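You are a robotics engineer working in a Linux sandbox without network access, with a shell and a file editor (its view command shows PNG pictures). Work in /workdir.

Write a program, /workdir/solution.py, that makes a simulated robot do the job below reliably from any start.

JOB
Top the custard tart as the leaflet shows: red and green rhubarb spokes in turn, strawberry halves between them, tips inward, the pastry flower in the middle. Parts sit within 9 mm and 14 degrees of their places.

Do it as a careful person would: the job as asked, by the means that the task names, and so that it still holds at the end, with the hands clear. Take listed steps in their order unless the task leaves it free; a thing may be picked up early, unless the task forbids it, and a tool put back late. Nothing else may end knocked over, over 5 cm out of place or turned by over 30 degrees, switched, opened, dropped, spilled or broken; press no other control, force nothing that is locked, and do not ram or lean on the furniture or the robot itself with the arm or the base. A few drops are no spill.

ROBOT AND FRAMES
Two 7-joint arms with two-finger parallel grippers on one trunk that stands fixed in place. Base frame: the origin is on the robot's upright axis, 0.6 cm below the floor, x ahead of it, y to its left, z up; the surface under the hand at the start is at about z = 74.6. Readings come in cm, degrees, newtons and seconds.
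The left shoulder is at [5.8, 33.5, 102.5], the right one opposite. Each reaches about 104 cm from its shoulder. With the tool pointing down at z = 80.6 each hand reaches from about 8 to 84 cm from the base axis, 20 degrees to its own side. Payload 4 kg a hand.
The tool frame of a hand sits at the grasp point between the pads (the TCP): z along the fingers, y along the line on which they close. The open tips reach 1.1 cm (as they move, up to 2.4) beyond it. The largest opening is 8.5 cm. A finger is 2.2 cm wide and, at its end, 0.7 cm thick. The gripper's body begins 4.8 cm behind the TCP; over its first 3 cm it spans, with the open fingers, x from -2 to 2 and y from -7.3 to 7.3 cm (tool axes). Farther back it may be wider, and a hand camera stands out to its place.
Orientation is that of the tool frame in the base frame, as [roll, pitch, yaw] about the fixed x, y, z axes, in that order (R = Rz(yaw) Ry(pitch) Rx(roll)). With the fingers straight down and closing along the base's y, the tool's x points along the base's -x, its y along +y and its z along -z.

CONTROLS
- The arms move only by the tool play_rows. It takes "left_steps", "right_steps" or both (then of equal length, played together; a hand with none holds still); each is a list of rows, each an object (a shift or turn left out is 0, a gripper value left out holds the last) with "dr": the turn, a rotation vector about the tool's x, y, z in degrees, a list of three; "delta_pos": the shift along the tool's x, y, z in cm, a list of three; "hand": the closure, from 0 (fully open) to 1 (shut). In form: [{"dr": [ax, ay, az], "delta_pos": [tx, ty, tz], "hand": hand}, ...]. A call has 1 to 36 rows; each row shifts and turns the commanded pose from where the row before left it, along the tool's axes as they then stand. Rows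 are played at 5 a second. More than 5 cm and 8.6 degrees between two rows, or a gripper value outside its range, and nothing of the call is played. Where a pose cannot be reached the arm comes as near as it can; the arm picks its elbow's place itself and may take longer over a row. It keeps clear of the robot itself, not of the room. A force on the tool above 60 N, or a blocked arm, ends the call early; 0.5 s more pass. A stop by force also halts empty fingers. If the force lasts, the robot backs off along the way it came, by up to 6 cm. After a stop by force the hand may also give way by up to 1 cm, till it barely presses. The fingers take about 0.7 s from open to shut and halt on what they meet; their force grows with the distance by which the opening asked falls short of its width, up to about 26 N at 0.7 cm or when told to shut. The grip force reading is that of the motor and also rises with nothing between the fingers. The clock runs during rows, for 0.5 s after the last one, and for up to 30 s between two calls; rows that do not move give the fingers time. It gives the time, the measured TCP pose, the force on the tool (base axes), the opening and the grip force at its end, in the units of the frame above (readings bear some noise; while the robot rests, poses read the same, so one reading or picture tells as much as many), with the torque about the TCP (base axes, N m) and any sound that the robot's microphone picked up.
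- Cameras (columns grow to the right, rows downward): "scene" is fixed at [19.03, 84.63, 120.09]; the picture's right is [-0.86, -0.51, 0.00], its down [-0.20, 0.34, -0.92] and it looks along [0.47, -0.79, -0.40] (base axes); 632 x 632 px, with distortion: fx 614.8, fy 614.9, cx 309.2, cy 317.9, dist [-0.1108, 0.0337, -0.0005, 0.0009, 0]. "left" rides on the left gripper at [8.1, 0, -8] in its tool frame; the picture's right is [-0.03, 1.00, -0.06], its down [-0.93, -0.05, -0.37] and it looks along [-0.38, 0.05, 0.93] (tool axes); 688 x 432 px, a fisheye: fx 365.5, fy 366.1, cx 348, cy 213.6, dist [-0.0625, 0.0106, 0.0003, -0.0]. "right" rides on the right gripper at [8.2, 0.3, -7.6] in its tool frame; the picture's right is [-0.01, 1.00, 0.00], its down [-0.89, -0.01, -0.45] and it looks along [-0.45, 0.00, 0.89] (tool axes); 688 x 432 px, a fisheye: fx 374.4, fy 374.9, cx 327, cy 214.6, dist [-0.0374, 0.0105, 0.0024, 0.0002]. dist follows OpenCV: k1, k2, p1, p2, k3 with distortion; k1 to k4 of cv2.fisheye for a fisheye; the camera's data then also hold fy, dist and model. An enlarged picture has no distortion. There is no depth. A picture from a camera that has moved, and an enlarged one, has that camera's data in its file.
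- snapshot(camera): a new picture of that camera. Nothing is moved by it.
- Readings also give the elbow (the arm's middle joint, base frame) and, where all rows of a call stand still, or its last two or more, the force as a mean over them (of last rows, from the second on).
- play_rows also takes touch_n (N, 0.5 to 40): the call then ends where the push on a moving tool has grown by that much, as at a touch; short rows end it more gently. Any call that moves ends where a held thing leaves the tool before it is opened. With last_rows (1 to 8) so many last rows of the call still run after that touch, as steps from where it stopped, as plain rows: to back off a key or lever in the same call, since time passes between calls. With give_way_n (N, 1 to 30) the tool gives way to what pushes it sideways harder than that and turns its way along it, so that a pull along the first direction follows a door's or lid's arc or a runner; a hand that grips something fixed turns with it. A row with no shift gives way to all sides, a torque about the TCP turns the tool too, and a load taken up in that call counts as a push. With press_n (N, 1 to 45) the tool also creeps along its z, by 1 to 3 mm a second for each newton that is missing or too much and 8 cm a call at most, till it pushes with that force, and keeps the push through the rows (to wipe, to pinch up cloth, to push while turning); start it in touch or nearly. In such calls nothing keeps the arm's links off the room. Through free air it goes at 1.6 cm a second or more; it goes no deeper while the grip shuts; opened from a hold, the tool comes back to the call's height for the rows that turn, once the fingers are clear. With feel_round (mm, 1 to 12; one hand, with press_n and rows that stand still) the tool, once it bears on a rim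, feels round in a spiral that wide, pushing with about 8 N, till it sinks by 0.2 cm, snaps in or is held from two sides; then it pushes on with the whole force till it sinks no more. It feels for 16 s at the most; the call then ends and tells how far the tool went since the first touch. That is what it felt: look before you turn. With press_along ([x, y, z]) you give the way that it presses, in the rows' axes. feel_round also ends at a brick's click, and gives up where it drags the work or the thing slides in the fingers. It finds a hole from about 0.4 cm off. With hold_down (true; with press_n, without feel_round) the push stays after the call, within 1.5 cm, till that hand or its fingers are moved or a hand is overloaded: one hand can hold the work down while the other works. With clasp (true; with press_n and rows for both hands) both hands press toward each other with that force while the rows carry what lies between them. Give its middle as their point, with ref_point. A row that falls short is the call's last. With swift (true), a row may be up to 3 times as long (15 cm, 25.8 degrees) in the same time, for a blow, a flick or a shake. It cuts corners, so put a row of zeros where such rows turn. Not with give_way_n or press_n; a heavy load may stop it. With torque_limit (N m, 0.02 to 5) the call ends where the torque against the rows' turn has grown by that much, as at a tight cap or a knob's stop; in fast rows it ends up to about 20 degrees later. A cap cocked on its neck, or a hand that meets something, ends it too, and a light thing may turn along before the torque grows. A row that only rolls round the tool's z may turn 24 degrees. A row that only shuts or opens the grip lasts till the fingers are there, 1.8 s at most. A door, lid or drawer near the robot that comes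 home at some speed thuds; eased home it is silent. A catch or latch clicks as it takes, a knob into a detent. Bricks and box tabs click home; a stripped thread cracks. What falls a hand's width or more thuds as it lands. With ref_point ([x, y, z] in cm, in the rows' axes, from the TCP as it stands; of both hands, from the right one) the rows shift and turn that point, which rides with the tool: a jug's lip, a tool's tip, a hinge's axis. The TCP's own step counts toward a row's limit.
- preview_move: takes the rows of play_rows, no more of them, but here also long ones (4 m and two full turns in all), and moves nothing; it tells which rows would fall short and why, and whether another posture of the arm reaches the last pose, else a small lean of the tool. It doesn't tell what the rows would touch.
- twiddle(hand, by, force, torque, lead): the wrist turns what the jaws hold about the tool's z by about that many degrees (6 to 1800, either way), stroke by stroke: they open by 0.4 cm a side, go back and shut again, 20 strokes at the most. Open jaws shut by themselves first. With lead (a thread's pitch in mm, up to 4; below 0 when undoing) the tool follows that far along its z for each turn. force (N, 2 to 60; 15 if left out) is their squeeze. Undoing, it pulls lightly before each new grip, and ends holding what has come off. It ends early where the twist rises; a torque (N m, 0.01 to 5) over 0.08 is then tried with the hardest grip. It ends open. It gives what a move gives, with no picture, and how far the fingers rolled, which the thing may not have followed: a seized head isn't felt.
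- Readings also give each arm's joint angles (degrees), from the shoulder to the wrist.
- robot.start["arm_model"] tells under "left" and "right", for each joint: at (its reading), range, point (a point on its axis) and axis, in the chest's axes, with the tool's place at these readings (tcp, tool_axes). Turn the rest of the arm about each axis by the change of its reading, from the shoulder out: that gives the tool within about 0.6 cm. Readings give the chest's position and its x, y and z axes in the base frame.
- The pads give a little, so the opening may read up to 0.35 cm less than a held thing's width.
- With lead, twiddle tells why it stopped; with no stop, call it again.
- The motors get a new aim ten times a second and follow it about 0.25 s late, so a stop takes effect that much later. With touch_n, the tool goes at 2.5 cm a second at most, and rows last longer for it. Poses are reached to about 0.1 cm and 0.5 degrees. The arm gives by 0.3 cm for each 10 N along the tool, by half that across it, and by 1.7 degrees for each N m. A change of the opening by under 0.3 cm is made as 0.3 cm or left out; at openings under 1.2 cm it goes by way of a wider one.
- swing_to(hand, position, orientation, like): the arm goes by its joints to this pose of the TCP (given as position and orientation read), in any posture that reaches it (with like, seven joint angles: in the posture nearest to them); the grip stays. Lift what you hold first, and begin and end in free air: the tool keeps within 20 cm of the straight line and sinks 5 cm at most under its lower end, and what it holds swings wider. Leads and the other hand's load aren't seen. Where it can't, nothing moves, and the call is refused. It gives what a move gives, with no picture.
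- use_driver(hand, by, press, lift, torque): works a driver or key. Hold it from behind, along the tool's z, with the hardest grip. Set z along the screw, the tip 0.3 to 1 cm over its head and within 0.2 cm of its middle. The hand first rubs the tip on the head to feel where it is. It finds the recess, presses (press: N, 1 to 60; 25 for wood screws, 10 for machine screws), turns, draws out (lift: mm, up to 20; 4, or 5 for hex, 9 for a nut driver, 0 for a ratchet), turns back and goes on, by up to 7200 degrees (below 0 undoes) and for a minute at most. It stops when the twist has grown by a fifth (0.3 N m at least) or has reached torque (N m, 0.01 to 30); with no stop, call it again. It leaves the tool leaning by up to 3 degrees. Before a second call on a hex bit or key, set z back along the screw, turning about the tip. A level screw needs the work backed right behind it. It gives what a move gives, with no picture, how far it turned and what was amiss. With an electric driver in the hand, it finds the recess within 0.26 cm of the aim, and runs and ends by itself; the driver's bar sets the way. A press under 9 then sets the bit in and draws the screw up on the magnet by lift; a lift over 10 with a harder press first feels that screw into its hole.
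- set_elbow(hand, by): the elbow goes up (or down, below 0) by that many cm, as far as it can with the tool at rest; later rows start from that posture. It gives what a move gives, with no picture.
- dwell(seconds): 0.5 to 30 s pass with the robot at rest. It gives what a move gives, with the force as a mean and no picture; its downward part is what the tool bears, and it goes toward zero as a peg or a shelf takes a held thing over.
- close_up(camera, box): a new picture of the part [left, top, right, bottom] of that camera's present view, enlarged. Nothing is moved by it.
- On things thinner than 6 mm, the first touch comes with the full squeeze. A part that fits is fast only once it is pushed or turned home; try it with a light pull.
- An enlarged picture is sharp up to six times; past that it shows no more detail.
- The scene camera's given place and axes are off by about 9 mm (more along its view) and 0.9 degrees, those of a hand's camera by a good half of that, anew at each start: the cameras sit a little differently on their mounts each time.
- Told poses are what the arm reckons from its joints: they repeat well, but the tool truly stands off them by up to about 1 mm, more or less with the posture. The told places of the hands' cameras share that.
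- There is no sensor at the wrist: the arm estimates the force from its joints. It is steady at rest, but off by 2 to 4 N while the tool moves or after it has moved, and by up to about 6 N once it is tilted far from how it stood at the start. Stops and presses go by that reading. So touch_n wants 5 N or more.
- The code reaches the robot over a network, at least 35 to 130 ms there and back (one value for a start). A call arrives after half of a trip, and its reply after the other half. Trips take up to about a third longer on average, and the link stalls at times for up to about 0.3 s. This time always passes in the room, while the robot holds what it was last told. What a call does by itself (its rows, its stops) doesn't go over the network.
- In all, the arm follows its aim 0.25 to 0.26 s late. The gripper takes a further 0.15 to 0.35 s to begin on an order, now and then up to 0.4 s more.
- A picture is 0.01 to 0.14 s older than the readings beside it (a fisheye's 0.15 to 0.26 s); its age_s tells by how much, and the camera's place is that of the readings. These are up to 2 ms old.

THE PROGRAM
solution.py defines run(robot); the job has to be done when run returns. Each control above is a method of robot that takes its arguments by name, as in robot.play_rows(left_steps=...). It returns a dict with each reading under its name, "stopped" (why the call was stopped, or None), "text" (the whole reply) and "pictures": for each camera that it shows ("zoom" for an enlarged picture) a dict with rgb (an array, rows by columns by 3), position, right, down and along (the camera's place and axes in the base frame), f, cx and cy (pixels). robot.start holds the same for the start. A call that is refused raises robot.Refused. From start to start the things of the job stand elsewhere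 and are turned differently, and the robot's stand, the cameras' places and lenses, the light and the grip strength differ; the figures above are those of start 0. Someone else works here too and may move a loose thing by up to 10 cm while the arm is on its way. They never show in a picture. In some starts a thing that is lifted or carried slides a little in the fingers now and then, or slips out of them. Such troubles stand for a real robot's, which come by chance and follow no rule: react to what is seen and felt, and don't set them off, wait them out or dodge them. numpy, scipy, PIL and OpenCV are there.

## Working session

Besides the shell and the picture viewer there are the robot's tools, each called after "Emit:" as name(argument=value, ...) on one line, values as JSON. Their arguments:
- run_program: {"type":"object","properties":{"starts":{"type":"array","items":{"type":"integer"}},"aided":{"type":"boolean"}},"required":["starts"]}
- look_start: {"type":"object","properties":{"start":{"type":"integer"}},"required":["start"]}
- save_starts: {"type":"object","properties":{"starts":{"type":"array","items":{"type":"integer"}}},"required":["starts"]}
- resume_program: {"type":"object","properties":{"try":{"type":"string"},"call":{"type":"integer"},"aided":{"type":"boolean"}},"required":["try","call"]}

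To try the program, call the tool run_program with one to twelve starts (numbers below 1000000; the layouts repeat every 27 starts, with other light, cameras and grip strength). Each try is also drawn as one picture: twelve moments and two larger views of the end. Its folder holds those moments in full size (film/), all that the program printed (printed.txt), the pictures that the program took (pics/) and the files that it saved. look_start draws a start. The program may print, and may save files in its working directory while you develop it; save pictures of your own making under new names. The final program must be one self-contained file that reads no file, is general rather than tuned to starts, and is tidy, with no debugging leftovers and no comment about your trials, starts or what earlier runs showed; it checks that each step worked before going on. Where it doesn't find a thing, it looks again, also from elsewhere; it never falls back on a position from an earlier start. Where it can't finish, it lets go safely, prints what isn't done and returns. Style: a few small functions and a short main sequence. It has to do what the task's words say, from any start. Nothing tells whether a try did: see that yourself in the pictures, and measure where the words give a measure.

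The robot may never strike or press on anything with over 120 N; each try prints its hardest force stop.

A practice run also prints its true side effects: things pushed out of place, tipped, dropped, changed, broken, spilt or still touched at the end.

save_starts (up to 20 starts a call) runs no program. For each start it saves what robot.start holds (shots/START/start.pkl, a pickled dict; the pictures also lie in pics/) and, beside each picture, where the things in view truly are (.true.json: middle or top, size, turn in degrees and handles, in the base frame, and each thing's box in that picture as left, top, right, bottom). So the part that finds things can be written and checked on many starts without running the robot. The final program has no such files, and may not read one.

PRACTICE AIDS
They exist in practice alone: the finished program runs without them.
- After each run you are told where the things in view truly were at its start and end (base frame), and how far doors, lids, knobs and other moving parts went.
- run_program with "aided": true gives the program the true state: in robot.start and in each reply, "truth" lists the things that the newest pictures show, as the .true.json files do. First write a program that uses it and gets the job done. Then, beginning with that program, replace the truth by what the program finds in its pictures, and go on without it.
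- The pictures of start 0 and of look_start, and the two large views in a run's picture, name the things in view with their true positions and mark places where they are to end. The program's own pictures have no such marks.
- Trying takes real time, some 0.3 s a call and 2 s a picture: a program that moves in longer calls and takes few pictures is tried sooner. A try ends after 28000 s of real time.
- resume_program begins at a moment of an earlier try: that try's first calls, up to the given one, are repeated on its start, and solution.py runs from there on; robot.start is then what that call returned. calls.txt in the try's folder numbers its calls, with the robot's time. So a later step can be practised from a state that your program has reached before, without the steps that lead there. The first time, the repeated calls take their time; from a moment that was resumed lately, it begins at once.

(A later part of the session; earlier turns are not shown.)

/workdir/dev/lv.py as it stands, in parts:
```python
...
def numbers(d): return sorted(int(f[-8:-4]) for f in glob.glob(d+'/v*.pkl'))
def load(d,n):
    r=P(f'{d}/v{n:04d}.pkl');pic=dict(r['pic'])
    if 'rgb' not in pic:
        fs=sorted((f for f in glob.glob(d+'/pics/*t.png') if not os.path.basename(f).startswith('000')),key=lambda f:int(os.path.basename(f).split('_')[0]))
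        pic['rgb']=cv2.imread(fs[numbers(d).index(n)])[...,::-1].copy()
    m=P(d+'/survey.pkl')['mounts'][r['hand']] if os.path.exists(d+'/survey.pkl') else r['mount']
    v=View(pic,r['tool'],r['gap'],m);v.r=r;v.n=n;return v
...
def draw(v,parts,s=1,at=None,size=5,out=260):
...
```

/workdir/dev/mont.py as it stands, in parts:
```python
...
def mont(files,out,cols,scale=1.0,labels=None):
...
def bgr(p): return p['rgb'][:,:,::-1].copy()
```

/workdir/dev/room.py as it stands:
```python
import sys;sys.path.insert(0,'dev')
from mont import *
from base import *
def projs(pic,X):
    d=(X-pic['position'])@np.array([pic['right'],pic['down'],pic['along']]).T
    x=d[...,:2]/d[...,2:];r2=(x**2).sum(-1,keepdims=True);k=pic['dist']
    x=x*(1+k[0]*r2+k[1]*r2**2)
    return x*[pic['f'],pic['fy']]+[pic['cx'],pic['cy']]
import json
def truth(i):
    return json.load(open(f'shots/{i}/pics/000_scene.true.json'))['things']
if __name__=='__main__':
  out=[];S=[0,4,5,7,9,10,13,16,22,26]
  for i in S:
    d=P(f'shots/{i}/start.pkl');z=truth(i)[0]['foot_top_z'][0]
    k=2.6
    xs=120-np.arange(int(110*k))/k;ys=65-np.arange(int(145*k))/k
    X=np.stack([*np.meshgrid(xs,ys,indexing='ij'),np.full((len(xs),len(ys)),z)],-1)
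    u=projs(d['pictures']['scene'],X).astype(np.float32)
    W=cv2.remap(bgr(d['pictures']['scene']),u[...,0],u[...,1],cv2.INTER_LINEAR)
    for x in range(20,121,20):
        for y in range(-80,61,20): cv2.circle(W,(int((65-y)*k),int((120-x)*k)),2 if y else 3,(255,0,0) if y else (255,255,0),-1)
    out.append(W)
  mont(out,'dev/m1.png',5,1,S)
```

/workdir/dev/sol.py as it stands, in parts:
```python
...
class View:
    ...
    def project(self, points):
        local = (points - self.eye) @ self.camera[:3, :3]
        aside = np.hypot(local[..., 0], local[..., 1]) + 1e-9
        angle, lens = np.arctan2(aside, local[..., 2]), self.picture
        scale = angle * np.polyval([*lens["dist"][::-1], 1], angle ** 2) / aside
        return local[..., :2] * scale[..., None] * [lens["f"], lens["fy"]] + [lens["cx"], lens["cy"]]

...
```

```bash
cd /workdir; for s in 29 50 53; do echo == $s; grep 'FAILED\|LOST\|NOTE\|REFUSED\|END\|RELAY\|NEW' runs/018_start$s/log.txt | cut -c1-200; done; grep -h squeeze runs/018_start{29,50}/log.txt | cut -c1-120
```

```text
== 29
[51s #19] NOTE play_rows stopped in row 11 (left hand): the force on the tool changed by as much as was asked
[54s #21] NOTE play_rows stopped in row 8 (left hand): the force on the tool changed by as much as was asked
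[295s #143] RELAY left red c5.3 w1.8 part [73.75 39.35 73.76] y133 t9 pick [72.93 40.29 75.99] y-47 t0 drop [45.97  3.63 76.24] y-90 t9 0.9s
[373s #195] RELAY left red c9.3 w5.8 part [50.1  26.31 73.24] y77 t9 pick [50.33 26.05 75.83] y-13 t22 drop [46.13  2.46 76.06] y-0 t15 0.6s
[413s #217]  LOST 1 red shift [0.09 0.03] y-0 mis 0.117 vs-true [-0.05 -0.01 -0.03] y1 T0
[413s #217] PUT FAILED
[441s #231]   NEW red [46.37  2.69 73.37] y89 t0 0 0.042 vs-true [ 0.07 -0.01 -0.03] y0 T0
[646s #354] PICK FAILED
[673s #368]   NEW gre [71.26 33.34 74.17] y121 t0 0 0.056 vs-true [ 0.06  0.04 -0.03] y0 T0
[726s #396] RELAY left gre c7.9 w5.8 part [59.36 38.66 73.7 ] y-11 t22 pick [59.24 39.   75.94] y79 t15 drop [46.67  2.48 75.98] y180 t9 0.6s
[1116s #636] REFUSED swing_to {'hand': 'right', 'position': [63.31245587125947, 10.441698441781208, 84.17], 'orientation': [180.0, 21.000000000000018, -69.86016034563933], 'like': [28.381704163762024,
[1189s #684] RELAY right str c11.9 w2.8 part [ 53.57 -28.81  73.84] y160 t21 pick [ 54.25 -29.3   76.96] y-20 t15 drop [46.9   0.93 76.29] y-60 t35 0.4s
[1316s #765] END open 0 max [0.3  4.22] fail 2 real 1098
== 50
[51s #19] NOTE play_rows stopped in row 10 (left hand): the force on the tool changed by as much as was asked
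[54s #21] NOTE play_rows stopped in row 8 (left hand): the force on the tool changed by as much as was asked
[527s #269] RELAY left gre c4.5 w1.8 part [81.04 35.2  73.92] y44 t7 pick [80.9  35.08 76.55] y-136 t14 drop [40.57  1.35 76.27] y90 t21 0.5s
[556s #287] REFUSED swing_to {'hand': 'left', 'position': [40.57182895928541, 1.3457375532857625, 84.26], 'orientation': [180.0, 21.000000000000004, 90.0], 'like': [30.76070388162666, 31.0430271466245
[1019s #563] RELAY right str c15.0 w2.8 part [ 52.02 -15.68  74.08] y170 t27 pick [ 52.42 -15.27  76.72] y-14 t9 drop [40.51 -0.08 76.35] y-90 t9 0.4s
[1199s #654] END open 0 max [0.43 4.86] fail 0 real 998
== 53
[51s #19] NOTE play_rows stopped in row 10 (left hand): the force on the tool changed by as much as was asked
[54s #21] NOTE play_rows stopped in row 10 (left hand): the force on the tool changed by as much as was asked
[193s #78] NOTE play_rows stopped in row 1 (right hand): the held thing left the tool
[353s #176] RELAY left red c7.6 w5.8 part [69.3  35.27 73.83] y172 t22 pick [69.14 35.62 76.15] y82 t15 drop [45.09  0.03 76.06] y180 t9 0.5s
[845s #441] NOTE play_rows stopped in row 13 (right hand): the force on the tool changed by as much as was asked
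[848s #443] NOTE play_rows stopped in row 7 (right hand): the force on the tool changed by as much as was asked
[933s #503] REFUSED swing_to {'hand': 'right', 'position': [61.398593290337345, 7.905299354183642, 84.25], 'orientation': [180.0, 21.000000000000018, -67.61032169738371], 'like': [27.194547783630778, 
[933s #504] REFUSED swing_to {'hand': 'right', 'position': [69.78518938456058, -6.158952733992419, 82.16294788795915], 'orientation': [-179.78969776323095, -1.505454619490461, 25.46446877610225], 'lik
[973s #524] REFUSED swing_to {'hand': 'right', 'position': [61.41, 7.91, 81.76], 'orientation': [-179.89999999999998, 20.899999999999984, -67.4], 'like': [27.237512757642968, 63.07884879574399, 0.0, 4
[990s #528] NOTE play_rows stopped in row 13 (right hand): the force on the tool changed by as much as was asked
[994s #530] NOTE play_rows stopped in row 8 (right hand): the force on the tool changed by as much as was asked
[1045s #559] NOTE play_rows stopped in row 13 (right hand): the force on the tool changed by as much as was asked
[1053s #566] RELAY right str c13.8 w2.8 part [ 80.66 -25.29  73.9 ] y-61 t22 pick [ 80.18 -24.26  77.15] y123 t14 drop [44.74 -1.97 76.37] y-90 t35 0.4s
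[1109s #610] PICK FAILED
[1136s #624]   NEW str [ 81.33 -26.1   73.83] y-53 t16 16 0.030 vs-true [-0.1  -0.09 -0.06] y3 T18
[1136s #624] RELAY right str c13.1 w2.8 part [ 81.33 -26.1   73.83] y-53 t16 pick [ 80.67 -25.12  77.25] y-52 t14 drop [44.84 -1.73 76.5 ] y90 t29 0.4s
[1194s #667] PICK FAILED
[1222s #681]   NEW str [ 81.45 -26.11  73.81] y-53 t11 11 0.035 vs-true [-0.12 -0.03 -0.06] y3 T19
[1222s #681] RELAY right str c14.9 w2.8 part [ 81.45 -26.11  73.81] y-53 t11 pick [ 81.09 -25.54  77.16] y128 t14 drop [44.84 -0.82 76.73] y-90 t22 0.4s
[1272s #719] REFUSED swing_to {'hand': 'right', 'position': [44.83968971577817, -0.8234010668395875, 84.25], 'orientation': [174.00000000000003, 20.999999999999993, -90.00000000000001], 'like': [26.66
[1272s #720] REFUSED swing_to {'hand': 'right', 'position': [66.44646776320126, -7.63414465239202, 83.15525297684084], 'orientation': [-171.7171971661543, -4.187326939818737, 26.023178791912155], 'lik
[1392s #782] END open 0 max [0.34 5.84] fail 2 real 1175
[195s #76]  squeeze True 4.6 gap 4.37 F 1.5 4.60>4.64/0.9 4.27>4.37/1.5
[241s #104]  squeeze True 1.8 gap 1.68 F 7.5 1.75>1.76/0.6 1.42>1.68/7.5
[280s #132]  squeeze True 1.8 gap 1.68 F 7.2 1.70>1.72/1.8 1.37>1.68/7.2
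[318s #158]  squeeze True 1.8 gap 1.76 F 7.7 1.75>1.79/1.4 1.42>1.76/7.7
[356s #184]  squeeze True 1.8 gap 1.68 F 7.8 1.70>1.76/0.7 1.37>1.68/7.8
[399s #208]  squeeze True 5.8 gap 5.69 F 5.3 5.80>5.85/1.2 5.47>5.69/5.3
[465s #246]  squeeze True 1.8 gap 1.68 F 7.5 1.75>1.76/1.5 1.42>1.68/7.5
[522s #274]  squeeze True 1.8 gap 1.68 F 8.1 1.70>1.76/1.0 1.37>1.68/8.1
[560s #300]  squeeze True 1.8 gap 1.72 F 7.2 1.75>1.76/1.2 1.42>1.72/7.2
[643s #351]  squeeze False 1.8 gap 1.05 F 0.2
[706s #385]  squeeze True 1.8 gap 1.68 F 7.2 1.70>1.76/1.1 1.37>1.68/7.2
[743s #407]  squeeze True 5.8 gap 5.73 F 4.3 5.85>5.89/0.6 5.52>5.73/4.3
[802s #435]  squeeze True 1.8 gap 1.72 F 7.5 1.70>1.76/1.1 1.37>1.72/7.5
[855s #465]  squeeze True 2.8 gap 2.54 F 5.5 2.65>2.69/0.4 2.32>2.54/5.5
[904s #501]  squeeze True 2.8 gap 2.46 F 5.6 2.50>2.57/0.5 2.17>2.46/5.6
[966s #537]  squeeze True 2.8 gap 2.5 F 5.6 2.60>2.61/0.7 2.27>2.50/5.6
[1020s #569]  squeeze True 2.8 gap 2.57 F 5.8 2.65>2.69/0.6 2.32>2.57/5.8
[1068s #601]  squeeze True 2.8 gap 2.54 F 6.0 2.70>2.69/0.3 2.60>2.65/1.1 2.27>2.54/6.0
[1114s #633]  squeeze True 2.8 gap 2.5 F 5.7 2.60>2.61/1.1 2.27>2.50/5.7
[1172s #673]  squeeze True 2.8 gap 2.5 F 6.1 2.55>2.61/0.9 2.22>2.50/6.1
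[1220s #709]  squeeze True 2.8 gap 2.46 F 5.5 2.55>2.57/0.9 2.22>2.46/5.5
[1264s #739]  squeeze True 2.8 gap 2.54 F 5.1 2.65>2.69/0.7 2.32>2.54/5.1
[192s #74]  squeeze True 4.6 gap 4.41 F 1.7 4.65>4.65/0.4 4.32>4.41/1.7
[238s #102]  squeeze True 1.8 gap 1.68 F 10.3 1.75>1.75/0.5 1.42>1.68/10.3
[276s #128]  squeeze True 1.8 gap 1.68 F 7.5 1.75>1.75/1.1 1.42>1.68/7.5
[329s #154]  squeeze True 1.8 gap 1.68 F 9.7 1.75>1.75/0.4 1.42>1.68/9.7
[372s #180]  squeeze True 1.8 gap 1.68 F 7.7 1.75>1.75/0.6 1.42>1.68/7.7
[420s #206]  squeeze True 1.8 gap 1.68 F 9.8 1.75>1.75/0.4 1.42>1.68/9.8
[471s #232]  squeeze True 1.8 gap 1.68 F 10.0 1.75>1.75/1.1 1.42>1.68/10.0
[512s #258]  squeeze True 1.8 gap 1.68 F 7.7 1.75>1.75/0.6 1.42>1.68/7.7
[553s #284]  squeeze True 1.8 gap 1.68 F 10.0 1.75>1.75/1.2 1.42>1.68/10.0
[602s #312]  squeeze True 1.8 gap 1.68 F 10.1 1.75>1.75/1.3 1.42>1.68/10.1
[667s #346]  squeeze True 2.8 gap 2.52 F 8.4 2.60>2.62/1.4 2.27>2.52/8.4
[717s #376]  squeeze True 2.8 gap 2.55 F 8.0 2.70>2.76/0.3 2.65>2.69/0.9 2.32>2.55/8.0
[766s #408]  squeeze True 2.8 gap 2.48 F 4.7 2.60>2.59/0.4 2.27>2.48/4.7
[824s #444]  squeeze True 2.8 gap 2.45 F 8.3 2.55>2.55/0.7 2.22>2.45/8.3
[884s #478]  squeeze True 2.8 gap 2.48 F 5.2 2.60>2.59/0.4 2.27>2.48/5.2
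[943s #514]  squeeze True 2.8 gap 2.45 F 6.5 2.55>2.55/0.7 2.22>2.45/6.5
[998s #550]  squeeze True 2.8 gap 2.45 F 5.4 2.55>2.55/0.6 2.22>2.45/5.4
[1054s #584]  squeeze True 2.8 gap 2.55 F 5.6 2.65>2.62/1.0 2.32>2.55/5.6
[1111s #614]  squeeze True 2.8 gap 2.55 F 6.6 2.65>2.69/1.5 2.32>2.55/6.6
```

```bash
cd /workdir; grep 'FAILED\|LOST\|NOTE\|REFUSED\|END\|RELAY\|NEW\|MOVE\|squeeze F' runs/018_start51/log.txt | cut -c1-170 | sed -n 1,60p
```

```text
[48s #18] NOTE play_rows stopped in row 26 (left hand): the force on the tool changed by as much as was asked
[51s #20] NOTE play_rows stopped in row 8 (left hand): the force on the tool changed by as much as was asked
[141s #62] MOVE right pas c0.1 w4.6 part [ 68.25 -22.88  75.75] y19 t0 pick [ 68.16 -22.88  78.18] y176 t7 drop [66.99  6.83 79.38] y160 t7 1.6s
[201s #84] MOVE left red c0.0 w1.8 part [71.7  24.39 75.75] y1 t0 pick [71.7  24.39 78.33] y1 t0 drop [60.68  6.54 79.53] y2 t0 2.2s
[252s #114] MOVE left red c0.0 w1.8 part [69.37 40.54 75.75] y-3 t0 pick [69.37 40.54 78.33] y-3 t0 drop [66.83 13.19 79.53] y-88 t0 1.8s
[293s #142] MOVE left red c0.0 w1.8 part [54.24 30.92 75.75] y102 t0 pick [54.24 30.92 78.33] y-78 t0 drop [67.33  0.4  79.53] y-88 t0 1.0s
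[331s #168] MOVE left red c0.1 w1.8 part [80.52 37.5  75.75] y-36 t0 pick [80.42 37.57 78.45] y144 t7 drop [73.35  7.04 79.65] y-178 t7 0.5s
[363s #186] REFUSED swing_to {'hand': 'left', 'position': [73.35134501433677, 7.0412637757766, 85.75], 'orientation': [179.99999999999997, 7.00000000000001, -177.74405645
[363s #187] REFUSED swing_to {'hand': 'left', 'position': [78.94410412801483, 21.754048713113157, 85.68451651197067], 'orientation': [179.91370454201405, -5.8969830573486
[372s #190] REFUSED swing_to {'hand': 'left', 'position': [73.35134501433677, 7.0412637757766, 85.75], 'orientation': [179.99999999999997, 7.00000000000001, -177.74405645
[393s #202] MOVE left gre c0.0 w1.8 part [63.75 25.49 75.75] y142 t0 pick [63.75 25.49 78.33] y-38 t0 drop [62.38 11.14 79.53] y137 t0 2.5s
[443s #228] MOVE left gre c0.0 w1.8 part [59.1  41.42 75.75] y59 t0 pick [59.1  41.42 78.33] y-121 t0 drop [62.73  2.09 79.53] y-133 t0 2.1s
[498s #258] MOVE left gre c0.0 w1.8 part [61.71 34.18 75.75] y-9 t0 pick [61.71 34.18 78.33] y-9 t0 drop [71.42 11.49 79.53] y-133 t0 1.3s
[544s #286] MOVE left gre c0.1 w1.8 part [74.63 32.29 75.75] y38 t0 pick [74.72 32.37 78.45] y-142 t7 drop [71.69  2.53 79.65] y-43 t7 0.7s
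[587s #314] MOVE right str c2.2 w2.8 part [ 50.36 -12.24  75.75] y79 t0 pick [ 50.29 -12.62  78.4 ] y-101 t7 drop [59.07  9.75 79.6 ] y160 t7 3.8s
[660s #350] MOVE left str c2.3 w2.8 part [57.17 -9.48 75.75] y-70 t0 pick [57.04 -9.12 78.4 ] y-70 t7 drop [70.03 14.8  79.6 ] y-110 t7 3.2s
[714s #382]  LOST 1 str shift [-0.1   0.14] y-6 mis 0.073 vs-true [-0.2   0.29 -0.01] y-2 T0
[714s #382] PUT FAILED
[742s #396]   NEW str [69.83 14.28 76.95] y-110 t0 0 0.076 vs-true [-0.17 -0.02 -0.01] y4 T0
[742s #396] MOVE right str c3.1 w2.8 part [ 63.38 -20.84  75.75] y-16 t0 pick [ 63.25 -20.81  78.52] y-16 t21 drop [74.85  3.93 79.72] y160 t21 2.8s
[787s #423] REFUSED swing_to {'hand': 'right', 'position': [74.85394718977281, 3.926617931140815, 85.75], 'orientation': [180.0, 21.000000000000004, 159.75594354513882], 
[823s #442] REFUSED swing_to {'hand': 'right', 'position': [74.85, 3.92, 83.28], 'orientation': [180.0, 20.800000000000004, 159.6], 'like': [34.832032741585664, 72.133631
[823s #443] REFUSED swing_to {'hand': 'right', 'position': [69.64639409299014, 2.3803495072926197, 89.2508079927989], 'orientation': [171.59698088739376, -6.4932987884162
[832s #446] REFUSED swing_to {'hand': 'right', 'position': [74.85, 3.92, 83.28], 'orientation': [180.0, 20.800000000000004, 159.6], 'like': [34.832032741585664, 72.133631
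[849s #455] MOVE right str c3.7 w2.8 part [ 52.38 -16.11  75.75] y-171 t0 pick [ 53.41 -15.95  78.48] y9 t14 drop [63.9  -1.82 79.68] y-110 t14 2.2s
[887s #479] NOTE play_rows stopped in row 6 (right hand): the held thing left the tool
[891s #482] PICK FAILED
[922s #496]   NEW str [ 52.01 -15.05  75.75] y148 t0 0 0.028 vs-true [-0.08 -0.05 -0.01] y2 T0
[922s #496] MOVE left str c3.7 w2.8 part [ 59.32 -13.85  75.75] y-85 t0 pick [ 59.23 -12.81  78.48] y95 t14 drop [63.9  -1.82 79.68] y-110 t14 2.2s
[964s #518] REFUSED swing_to {'hand': 'left', 'position': [63.90006101189484, -1.8245579466306179, 83.25], 'orientation': [-180.0, 14.00000000000002, -110.24405645486117]
[986s #529] MOVE right str c4.7 w2.8 part [ 72.2  -10.44  75.75] y41 t0 pick [ 71.5  -11.39  78.73] y41 t22 drop [58.73  2.67 79.93] y25 t22 1.8s
[1049s #573] MOVE right str c4.8 w2.8 part [ 52.01 -15.05  75.75] y148 t0 pick [ 52.26 -15.21  78.52] y-32 t28 drop [74.75 10.33 79.72] y25 t28 1.4s
[1101s #607] MOVE right str c7.4 w2.8 part [ 75.94 -15.14  74.95] y-109 t0 pick [ 76.35 -14.68  78.75] y71 t15 drop [70.5  -1.23 80.75] y-65 t15 0.8s
[1157s #649]  squeeze False 2.8 gap 2.17 F 0.1
[1161s #652] PICK FAILED
[1189s #666]   NEW str [ 75.92 -15.14  74.95] y-109 t0 0 0.052 vs-true [-0.17 -0.14 -0.01] y3 T0
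[1189s #666] MOVE right str c7.6 w2.8 part [ 75.92 -15.14  74.95] y-109 t0 pick [ 76.35 -14.69  78.75] y-109 t15 drop [70.5  -1.23 80.75] y115 t15 0.8s
[1240s #706]  squeeze False 2.8 gap 2.13 F 0.1
[1244s #709] PICK FAILED
[1271s #723]  LOST 4 str shift [0.04 0.06] y3 mis 1.000 vs-true [-0.08 -0.12 -0.01] y4 T0
[1271s #723]   NEW str [ 75.93 -15.16  74.95] y-109 t0 0 0.053 vs-true [-0.16 -0.15 -0.01] y3 T0
[1357s #763]   NEW str [74.62  4.06 76.95] y160 t0 0 0.055 vs-true [-0.07 -0.04 -0.01] y2 T0
[1357s #763] MOVE right str c9.8 w2.8 part [ 75.93 -15.15  74.95] y-106 t0 pick [ 76.21 -15.08  78.78] y-106 t22 drop [70.32 -0.76 80.78] y115 t22 1.0s
[1422s #804]  squeeze False 2.8 gap 2.13 F 0.1
[1426s #807] PICK FAILED
[1452s #821]   NEW str [ 75.91 -15.15  74.95] y-111 t0 0 0.054 vs-true [-0.19 -0.14 -0.01] y1 T0
[1452s #821] MOVE right str c9.6 w2.8 part [ 75.91 -15.15  74.95] y-111 t0 pick [ 76.34 -14.71  78.75] y69 t15 drop [70.5  -1.15 80.75] y-65 t15 0.9s
[1504s #861]  squeeze False 2.8 gap 2.09 F 0.1 2.45>2.47/0.3
[1508s #864] PICK FAILED
[1538s #878]   NEW str [ 75.94 -15.14  74.95] y-109 t0 0 0.050 vs-true [-0.16 -0.14 -0.01] y3 T0
[1538s #878] MOVE right str c11.5 w3.2 part [ 75.94 -15.14  74.95] y-109 t0 pick [ 75.8  -14.84  78.73] y-19 t15 drop [63.36 14.4  80.73] y25 t15 1.0s
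[1592s #918]  squeeze False 3.2 gap 2.47 F 0.1
[1596s #921] PICK FAILED
[1625s #935]   NEW str [ 75.86 -15.41  74.95] y-108 t0 0 0.050 vs-true [-0.14 -0.11 -0.01] y3 T0
[1625s #935] MOVE right str c11.5 w2.8 part [ 75.86 -15.41  74.95] y-108 t0 pick [ 76.27 -14.95  78.75] y-108 t15 drop [70.5  -1.15 80.75] y115 t15 1.0s
[1687s #975]  squeeze False 2.8 gap 2.13 F 0.1
[1691s #978] PICK FAILED
[1716s #992]   NEW str [ 75.88 -15.42  74.95] y-108 t0 0 0.051 vs-true [-0.12 -0.12 -0.01] y3 T0
[1716s #992] MOVE right str c11.5 w3.2 part [ 75.88 -15.42  74.95] y-108 t0 pick [ 75.74 -15.12  78.73] y162 t15 drop [63.36 14.4  80.73] y-155 t15 0.8s
[1768s #1032]  squeeze False 3.2 gap 2.47 F 0.0
```

```bash
cd /workdir; grep 'FAILED\|LOST\|NOTE\|REFUSED\|END\|RELAY\|NEW\|MOVE\|squeeze F' runs/018_start31/log.txt | cut -c1-170 | sed -n 1,110p
```

```text
[53s #19] NOTE play_rows stopped in row 11 (left hand): the force on the tool changed by as much as was asked
[56s #21] NOTE play_rows stopped in row 9 (left hand): the force on the tool changed by as much as was asked
[149s #63] MOVE right pas c0.0 w4.6 part [ 75.38 -32.69  74.17] y1 t0 pick [ 75.38 -32.69  76.49] y158 t0 drop [66.57  1.48 77.69] y153 t0 1.3s
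[215s #89] MOVE left red c0.0 w1.8 part [62.08 20.3  74.17] y119 t0 pick [62.08 20.3  76.75] y-61 t0 drop [60.19  1.93 77.95] y176 t0 2.2s
[268s #117] MOVE left red c0.0 w1.8 part [73.71 22.7  74.17] y19 t0 pick [73.71 22.7  76.75] y-161 t0 drop [66.13 -4.9  77.95] y-94 t0 1.6s
[308s #143] MOVE left red c0.0 w1.8 part [56.14 29.93 74.17] y166 t0 pick [56.14 29.93 76.75] y-14 t0 drop [67.02  7.87 77.95] y86 t0 1.0s
[353s #169] RELAY left red c6.4 w1.8 part [73.71 38.74 73.85] y72 t11 pick [74.02 39.72 76.2 ] y72 t14 drop [46.57  1.06 76.18] y-90 t28 0.5s
[400s #195] MOVE left red c0.1 w1.8 part [46.64  1.73 73.37] y-90 t0 pick [46.64  1.61 76.07] y90 t7 drop [72.84  1.04 78.07] y-4 t7 0.4s
[454s #223] MOVE left gre c0.0 w1.8 part [74.13 29.06 74.17] y-9 t0 pick [74.13 29.06 76.75] y-9 t0 drop [62.38  6.31 77.95] y-49 t0 2.3s
[532s #263] MOVE left gre c0.0 w1.8 part [68.06 19.62 74.17] y100 t0 pick [68.06 19.62 76.75] y-80 t0 drop [61.74 -2.71 77.95] y-139 t0 1.7s
[571s #289] MOVE left gre c0.0 w1.8 part [48.34 23.05 73.37] y103 t0 pick [48.34 23.05 75.95] y-77 t0 drop [71.41  5.68 77.95] y41 t0 1.1s
[616s #321] NOTE play_rows stopped in row 7 (left hand): the held thing left the tool
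[619s #324] PICK FAILED
[649s #338]   NEW gre [49.   23.11 73.37] y94 t0 0 0.097 vs-true [-0.3   0.01 -0.23] y-0 T123
[649s #338] MOVE left gre c0.0 w1.8 part [49.   23.11 73.37] y94 t0 pick [49.   23.11 75.95] y94 t0 drop [71.41  5.68 77.95] y-139 t0 1.0s
[733s #376] MOVE right gre c0.0 w1.8 part [56.54 15.04 74.17] y33 t0 pick [56.54 15.04 76.75] y33 t0 drop [70.77 -3.35 77.95] y131 t0 0.6s
[785s #404] MOVE right str c1.8 w2.8 part [ 63.13 -27.82  74.17] y81 t0 pick [ 63.07 -28.2   76.82] y81 t7 drop [58.48 -1.22 78.02] y18 t7 3.7s
[833s #434] MOVE right str c2.8 w2.8 part [ 73.14 -22.21  74.17] y101 t0 pick [ 73.17 -22.35  76.94] y101 t21 drop [73.99 -2.22 78.14] y153 t21 3.1s
[884s #466] MOVE right str c2.9 w2.8 part [ 64.55 -20.95  74.17] y174 t0 pick [ 64.93 -20.99  76.82] y-6 t7 drop [63.87  9.58 78.02] y108 t7 2.6s
[937s #496] MOVE left str c2.9 w2.8 part [ 59.83 -24.92  74.17] y94 t0 pick [ 59.84 -25.06  76.94] y94 t21 drop [69.2  -6.38 78.14] y108 t21 2.3s
[994s #530] MOVE right str c3.2 w2.8 part [ 82.63 -20.61  74.17] y1 t0 pick [ 81.47 -20.63  76.94] y-179 t21 drop [58.24  5.64 78.14] y153 t21 1.6s
[1073s #571] REFUSED swing_to {'hand': 'right', 'position': [58.21, 5.65, 81.67], 'orientation': [-179.89999999999998, 21.099999999999998, 153.6], 'like': [45.92599809801
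[1077s #572] NOTE swing_to stopped (right hand): the held thing left the tool
[1077s #572] PUT FAILED
[1156s #611]   NEW pas [60.16 -9.33 73.45] y14 t29 29 0.132 
[1181s #624]  LOST 4 pas shift [-0.1   0.04] y18 mis 0.159 
[1181s #624]   NEW str [ 58.95 -10.1   73.37] y-33 t0 0 0.125 vs-true [-2.96  5.21 -0.89] y113 T0
[1181s #624] MOVE right str c4.0 w2.8 part [ 61.87 -15.24  74.17] y-143 t0 pick [ 62.51 -14.77  76.7 ] y37 t0 drop [62.61 -6.58 77.9 ] y-117 t0 1.7s
[1236s #652] MOVE right str c7.3 w2.8 part [ 85.49 -25.56  73.37] y-38 t0 pick [ 84.82 -25.03  76.99] y-38 t21 drop [58.58  5.47 78.99] y-27 t21 1.2s
[1291s #692]  squeeze False 2.8 gap 2.12 F 0.0
[1295s #695] PICK FAILED
[1324s #709]   NEW str [ 85.48 -25.59  73.37] y-39 t0 0 0.043 vs-true [-0.12  0.01 -0.09] y-0 T0
[1324s #709] MOVE right str c7.5 w2.8 part [ 56.94 -19.12  73.37] y-154 t0 pick [ 57.34 -18.65  76.67] y26 t15 drop [74.83  4.4  78.67] y18 t15 1.3s
[1400s #761] MOVE right str c7.5 w2.8 part [ 85.48 -25.59  73.37] y-39 t0 pick [ 84.82 -25.04  76.99] y141 t21 drop [58.58  5.47 78.99] y153 t21 0.8s
[1459s #801]  squeeze False 2.8 gap 2.03 F 0.1
[1463s #804] PICK FAILED
[1489s #818]   NEW str [ 85.5  -25.59  73.37] y-38 t0 0 0.035 vs-true [-0.1   0.01 -0.09] y1 T0
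[1489s #818] MOVE right str c9.2 w2.8 part [ 85.5  -25.59  73.37] y-38 t0 pick [ 84.82 -25.06  76.99] y-38 t21 drop [58.58  5.47 78.99] y-27 t21 1.0s
[1545s #858]  squeeze False 2.8 gap 2.12 F 0.0
[1550s #861] PICK FAILED
[1578s #875]   NEW str [ 85.5  -25.59  73.37] y-39 t0 0 0.038 vs-true [-0.11  0.02 -0.09] y0 T0
[1578s #875] MOVE right str c9.4 w2.8 part [ 85.5  -25.59  73.37] y-39 t0 pick [ 84.83 -25.05  76.99] y141 t21 drop [58.58  5.47 78.99] y153 t21 0.9s
[1630s #915]  squeeze False 2.8 gap 2.09 F 0.2
[1634s #918] PICK FAILED
[1661s #932]   NEW str [ 85.53 -25.58  73.37] y-38 t0 0 0.032 vs-true [-0.08  0.02 -0.09] y1 T0
[1661s #932] MOVE right str c10.3 w3.2 part [ 58.95 -10.1   73.37] y-33 t0 pick [ 58.97 -10.52  76.68] y-123 t22 drop [69.87  8.64 78.68] y153 t22 0.8s
[1686s #948] REFUSED swing_to {'hand': 'right', 'position': [69.86987369361164, 8.64104215275907, 84.17], 'orientation': [174.0, 21.000000000000018, 153.32588633086795], 
[1693s #950] REFUSED swing_to {'hand': 'right', 'position': [69.86987369361164, 8.64104215275907, 84.17], 'orientation': [174.0, 21.000000000000018, 153.32588633086795], 
[1712s #962] MOVE right str c11.2 w2.8 part [ 85.53 -25.58  73.37] y-38 t0 pick [ 84.85 -25.05  76.99] y-38 t21 drop [58.58  5.47 78.99] y-27 t21 0.4s
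[1771s #1002]  squeeze False 2.8 gap 2.15 F 0.0 2.55>2.55/0.3
[1775s #1005] PICK FAILED
[1805s #1019]   NEW str [ 85.5  -25.59  73.37] y-39 t0 0 0.038 vs-true [-0.1   0.02 -0.09] y0 T0
[1805s #1019] MOVE right str c11.3 w2.8 part [ 85.5  -25.59  73.37] y-39 t0 pick [ 84.83 -25.05  76.99] y141 t21 drop [58.58  5.47 78.99] y153 t21 0.4s
[1856s #1059]  squeeze False 2.8 gap 2.12 F 0.0
[1860s #1062] PICK FAILED
[1886s #1076]   NEW str [ 85.5  -25.57  73.37] y-39 t0 0 0.039 vs-true [-0.11  0.03 -0.09] y-0 T0
[1886s #1076] MOVE right str c13.1 w3.2 part [ 85.5  -25.57  73.37] y-39 t0 pick [ 85.17 -25.59  77.15] y51 t15 drop [59.03  4.99 79.15] y63 t15 0.4s
[1945s #1116]  squeeze False 3.2 gap 2.52 F 0.0
[1949s #1119] PICK FAILED
[1978s #1133]   NEW str [ 85.76 -25.77  73.37] y-37 t0 0 0.027 vs-true [-0.15  0.04 -0.09] y1 T0
[1978s #1133] MOVE right str c12.8 w3.2 part [ 85.76 -25.77  73.37] y-37 t0 pick [ 85.46 -26.15  76.96] y-127 t28 drop [59.13  4.65 78.96] y-117 t28 0.4s
[2030s #1173]  squeeze False 3.2 gap 2.52 F 0.1
[2034s #1176] PICK FAILED
[2061s #1190]   NEW str [ 86.03 -25.92  73.37] y-37 t0 0 0.025 vs-true [-0.08 -0.02 -0.09] y-0 T0
[2061s #1190] MOVE right str c12.9 w2.8 part [ 86.03 -25.92  73.37] y-37 t0 pick [ 85.1  -25.22  76.99] y-37 t21 drop [58.31  5.6  78.99] y-27 t21 0.4s
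[2122s #1230]  squeeze False 2.8 gap 2.15 F 0.0
[2126s #1233] PICK FAILED
[2154s #1247]   NEW str [ 86.02 -25.93  73.37] y-37 t0 0 0.022 vs-true [-0.09 -0.03 -0.09] y0 T0
[2154s #1247] MOVE right str c12.9 w2.8 part [ 86.02 -25.93  73.37] y-37 t0 pick [ 85.09 -25.23  76.99] y143 t21 drop [58.31  5.6  78.99] y153 t21 0.4s
[2207s #1287]  squeeze False 2.8 gap 2.09 F 0.0
[2212s #1290] PICK FAILED
[2238s #1304]   NEW str [ 86.02 -25.94  73.37] y-37 t0 0 0.028 vs-true [-0.09 -0.04 -0.09] y-0 T0
[2238s #1304] MOVE right str c13.8 w3.2 part [ 86.02 -25.94  73.37] y-37 t0 pick [ 85.72 -26.33  76.96] y53 t28 drop [59.13  4.65 78.96] y63 t28 0.4s
[2299s #1344]  squeeze False 3.2 gap 2.52 F 0.1
[2303s #1347] PICK FAILED
[2332s #1361]   NEW str [ 86.39 -26.17  73.37] y-36 t0 0 0.029 vs-true [-0.11 -0.07 -0.09] y0 T0
[2332s #1361] MOVE right str c13.8 w3.2 part [ 86.39 -26.17  73.37] y-36 t0 pick [ 86.11 -26.56  76.96] y-126 t28 drop [59.13  4.65 78.96] y-117 t28 0.4s
[2383s #1401]  squeeze False 3.2 gap 2.52 F 0.1
[2388s #1404] PICK FAILED
[2415s #1418]   NEW str [ 86.69 -26.31  73.37] y-34 t0 0 0.024 vs-true [-0.12 -0.01 -0.09] y0 T0
[2415s #1418] MOVE right str c14.1 w2.8 part [ 86.69 -26.31  73.37] y-34 t0 pick [ 85.47 -25.51  76.14] y-34 t21 drop [58.04  5.74 78.14] y-27 t21 0.4s
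[2458s #1443] NOTE swing_to stopped (right hand): the held thing left the tool
[2458s #1443] PUT FAILED
[2486s #1457]   NEW pas [76.95 -6.61 73.37] y37 t0 0 0.123 
[2651s #1536]  LOST 4 str shift [-0.85 -0.03] y45 mis 0.209 vs-true [ 4.86 -0.14 -0.09] y-3 T0
[2702s #1562] NO MOVE
[2996s #1684] NO MOVE
[3047s #1710]   NEW str [69.84  9.21 76.84] y97 t0 180 0.158 vs-true [ 5.84 -0.1  -0.09] y169 T0
[3299s #1807] RELAY left str c21.0 w2.8 part [69.61  9.57 76.84] y91 t0 pick [69.86  9.43 79.2 ] y91 t22 drop [47.58  3.56 75.89] y-120 t56 0.7s
[3363s #1848]  squeeze False 2.8 gap 2.03 F 0.1
[3367s #1851] PICK FAILED
[3615s #1970] NO MOVE
[3921s #2093] NO MOVE
[4037s #2146]   NEW str [68.81  8.74 74.86] y120 t23 23 0.162 vs-true [ 4.65 -0.32 -0.66] y-168 T0
[4227s #2216] NO MOVE
[4235s #2217] END open 2 max [  3.1  123.54] fail 16 real 3254
```

```bash
cd /workdir; cat dev/lv.py dev/mont.py; ls runs/018_start31 | head -8;  ls runs/018_start31/pics | head -5; ls runs/018_start31/v14[3-6]*; cat dev/t8.py; ls shots | wc -l
```

```text
import sys;sys.path.insert(0,'dev')
import glob,time,json,os,pickle
from mont import mont,P,bgr
from sol import *
np.set_printoptions(precision=2,suppress=True,linewidth=200)
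def numbers(d): return sorted(int(f[-8:-4]) for f in glob.glob(d+'/v*.pkl'))
def load(d,n):
    r=P(f'{d}/v{n:04d}.pkl');pic=dict(r['pic'])
    if 'rgb' not in pic:
        fs=sorted((f for f in glob.glob(d+'/pics/*t.png') if not os.path.basename(f).startswith('000')),key=lambda f:int(os.path.basename(f).split('_')[0]))
        pic['rgb']=cv2.imread(fs[numbers(d).index(n)])[...,::-1].copy()
    m=P(d+'/survey.pkl')['mounts'][r['hand']] if os.path.exists(d+'/survey.pkl') else r['mount']
    v=View(pic,r['tool'],r['gap'],m);v.r=r;v.n=n;return v
def things(T):
    if isinstance(T, dict): T = T.get('things') or sum((v if isinstance(v, list) else v.get('things', []) for v in T.values()), [])
    return T
def draw(v,parts,s=1,at=None,size=5,out=260):
    im=cv2.resize(bgr(v.picture),None,fx=s,fy=s,interpolation=cv2.INTER_CUBIC)
    for m,c in((v.edges['red'],(255,255,255)),(v.edges['green'],(255,0,255)),(v.free.astype(np.float32)-.5,(0,255,255))):
        cs,_=cv2.findContours((cv2.resize(m,None,fx=s,fy=s)<0).astype(np.uint8),cv2.RETR_LIST,cv2.CHAIN_APPROX_NONE);cv2.drawContours(im,cs,-1,c,1)
    for p,c in zip(parts,[(255,200,0),(0,0,0)]*20 if len(parts)==2 else [(255,200,0)]*40):
        for u in v.project(outline_errors(p,v)[0]): cv2.circle(im,tuple(int(x) for x in (u+.5)*s),1 if s>1 else 0,c,-1)
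    if at is not None:
        u=(v.project(np.array(at,float))+.5)*s;w=size*v.picture['f']/np.linalg.norm(at-v.eye)*s;k=out/2/w
        im=cv2.warpAffine(im,np.array([[k,0,out/2-k*u[0]],[0,k,out/2-k*u[1]]]),(out,out))
    return im
KIND={'red':RED,'gre':GREEN,'str':BERRY,'pas':FLOWER}
def true_parts(T):
    out=[]
    for t in things(T):
        k=KIND.get(t['name'][:3])
        if k:
            p=Part(k,pose(t['centre'],t['yaw'])@pose(-SHAPES[k].middle));p.tilt=t['tilt'];p.size=t['size'];out.append(p)
    return out
def groups(d,upto=1e9):
    import re
    N=numbers(d);G=[(N[4:8],1),(N[12:16],-1)]
    for l in open(d+'/log.txt'):
        m=re.match(r'\[\d+s #(\d+)\] locate \(array\(\[(.*?)\]',l)
        if m and N[15]<int(m[1])<upto: i=N.index(int(m[1]));G.append((N[i-3:i+1],np.array(eval(m[2]))))
    return G
import cv2,numpy as np,sys
def mont(files,out,cols,scale=1.0,labels=None):
    ims=[cv2.imread(f) if isinstance(f,str) else f for f in files]
    ims=[cv2.resize(i,None,fx=scale,fy=scale,interpolation=cv2.INTER_AREA if scale<1 else cv2.INTER_CUBIC) for i in ims]
    h=max(i.shape[0] for i in ims);w=max(i.shape[1] for i in ims)
    rows=(len(ims)+cols-1)//cols
    M=np.zeros((rows*h,cols*w,3),np.uint8)
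    for k,i in enumerate(ims):
        i=i.copy()
        if labels: cv2.putText(i,str(labels[k]),(5,20),0,0.6,(255,255,0),2)
        M[k//cols*h:k//cols*h+i.shape[0],k%cols*w:k%cols*w+i.shape[1]]=i
    cv2.imwrite(out,M)
import pickle
def P(f): return pickle.load(open(f,'rb'))
def bgr(p): return p['rgb'][:,:,::-1].copy()
calls.txt
end.json
film
film.png
log.txt
pics
printed.txt
solution.py
000_left.json
000_left.png
000_right.json
000_right.png
000_scene.json
runs/018_start31/v1448.pkl
runs/018_start31/v1451.pkl
runs/018_start31/v1454.pkl
runs/018_start31/v1457.pkl
runs/018_start31/v1461.pkl
runs/018_start31/v1464.pkl
runs/018_start31/v1467.pkl
import sys;sys.path.insert(0,'dev')
from lv import *
from room import truth
from multiprocessing import Pool
M=P('dev/mounts.pkl')
def load6(f,mount):
    p=P(f);T=np.eye(4);T[:3,3],T[:3,:3]=p['tool'];return View(p,T,p['gap'],mount)
def judge(S,V,T,spot,reach,known=()):
    o=[];E=[];extra=[]
    for p in S.parts:
        t=min(T,key=lambda t:apart(p.middle,t.middle));e=p.middle-t.middle;W=[v.without([q for q in S.parts if q is not p]) for v in V]
        if apart(e,[0,0])>1.5: extra.append(p.kind[0]+('' if tilt_of(p.pose)<5 else '!'));continue
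        if t.kind==BERRY and min(t.size[:2])<2.7: continue
        ye=wrap(yaw_of(p.pose)-yaw_of(t.pose),p.shape.symmetry)
        if t.tilt>4 or tilt_of(p.pose)>5 or t.kind!=p.kind or abs(ye)>8 or abs(e).max()>.3:
            ex=S.explanations(p.shape.colour,[p.middle],W)
            o.append(f"{t.kind[0]}{p.kind[0]} T{t.tilt}/{tilt_of(p.pose):.0f} y{ye:.0f} e{abs(e).max():.1f} d{S.depth_on_board(p.middle):.1f} "+'/'.join('%.0f'%(1000*misfit(q,W)) for _,q in ex))
    miss=[t.kind[0] for t in T if apart(t.middle,spot)<reach-2 and min([apart(t.middle,p.middle) for p in S.parts]+[9])>1.5 and not(t.kind==BERRY and min(t.size[:2])<2.7)]
    return f"{len(S.parts)}+{''.join(extra)}"+(f" MISS{miss}" if miss else '')+(f' {o}' if o else '')
def job(d):
    i=int(d.split('start')[1]);out=[]
    if '006' in d:
        T0=truth(i);z=T0[0]['foot_top_z'][0];A=[load6(f'{d}/{h}{k}.pkl',M[i,h]) for h in('left','right') for k in range(5)];G=[(A[:4],1,T0),(A[5:9],-1,T0)]
    else:
        z=P(d+'/survey.pkl')['table'];A=[load(d,n) for n in numbers(d)[:16]];G=[]
        for ns,sp in groups(d,650 if '008' not in d else int([l for l in open(d+'/log.txt') if 'True 2.8' in l][0].split('#')[1].split(']')[0])):
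            V=[load(d,n) for n in ns];T={tuple(t['centre']):t for v in V for t in things(v.r['truth'])};G.append((V,sp,list(T.values())))
    S=Scene(z);S.locate_tart(A if '006' in d else A[:4]+A[8:12]);S.locate_fixtures(A)
    for V,sp,T in G:
        reach=26 if np.isscalar(sp) else 22
        if np.isscalar(sp): sp=S.tart[:2,3]+[0,26*sp]
        S.parts=[];S.locate_parts(V,sp,reach);S.locate_parts(V,sp,reach);out.append(judge(S,V,true_parts(T),sp,reach))
    return f"{i} {' '.join(str((b-S.tart)[:2,3].round(1))+str(round(yaw_of(b))) for b in [S.leaflet]+S.boards)} "+' | '.join(out)
if __name__=='__main__':
    for r in Pool(2).imap(job,sorted(sum((glob.glob(f'runs/{a}*') for a in sys.argv[1:]),[]))): print(r.replace("'",''),flush=True)
27
```

View /workdir/runs/018_start31/film.png

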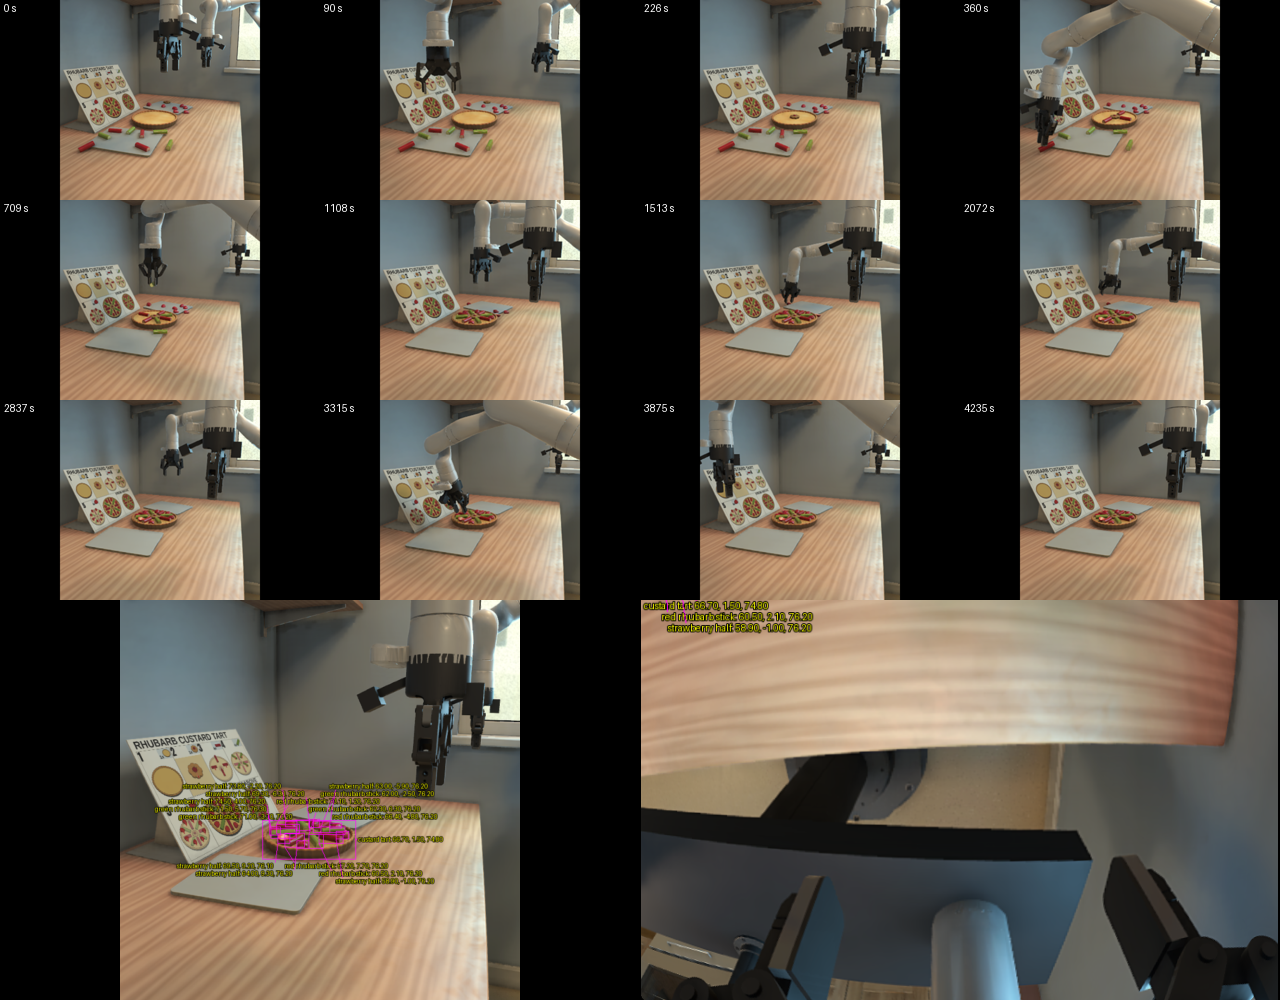

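```bash
cd /workdir; export OMP_NUM_THREADS=1; cat > dev/t14.py <<'E'
import sys;sys.path.insert(0,'dev')
from lv import *
def crop(v,at,size=4,out=220):
    im=bgr(v.picture);at=np.array(at,float)
    u=(v.project(at));w=size*v.picture['f']/np.linalg.norm(at-v.eye);k=out/2/w
    return cv2.warpAffine(im,np.array([[k,0,out/2-k*u[0]],[0,k,out/2-k*u[1]]]),(out,out),flags=cv2.INTER_CUBIC)
if __name__=='__main__':
    ims=[]
    for d,n,at in (('018_start31',1457,(76.95,-6.6,74.2)),('018_start31',624,(58.95,-10.1,74.2)),('018_start31',1710,(69.5,9.2,76.1)),('018_start30',1494,(47.3,7.3,73.7)),('018_start30',581,(62.2,5.9,75.8)),('018_start31',709,(85.6,-25.6,74.2))):
        d='runs/'+d;N=numbers(d);i=N.index(n);V=[load(d,k) for k in N[i-3:i+1]]
        ims+=[crop(v,at) for v in V]+[draw(v,[],4,np.array(at),4,220) for v in V[:2]]
    mont(ims,'dev/o.png',6)
E
python dev/t14.py
```

```text
(no output)
```

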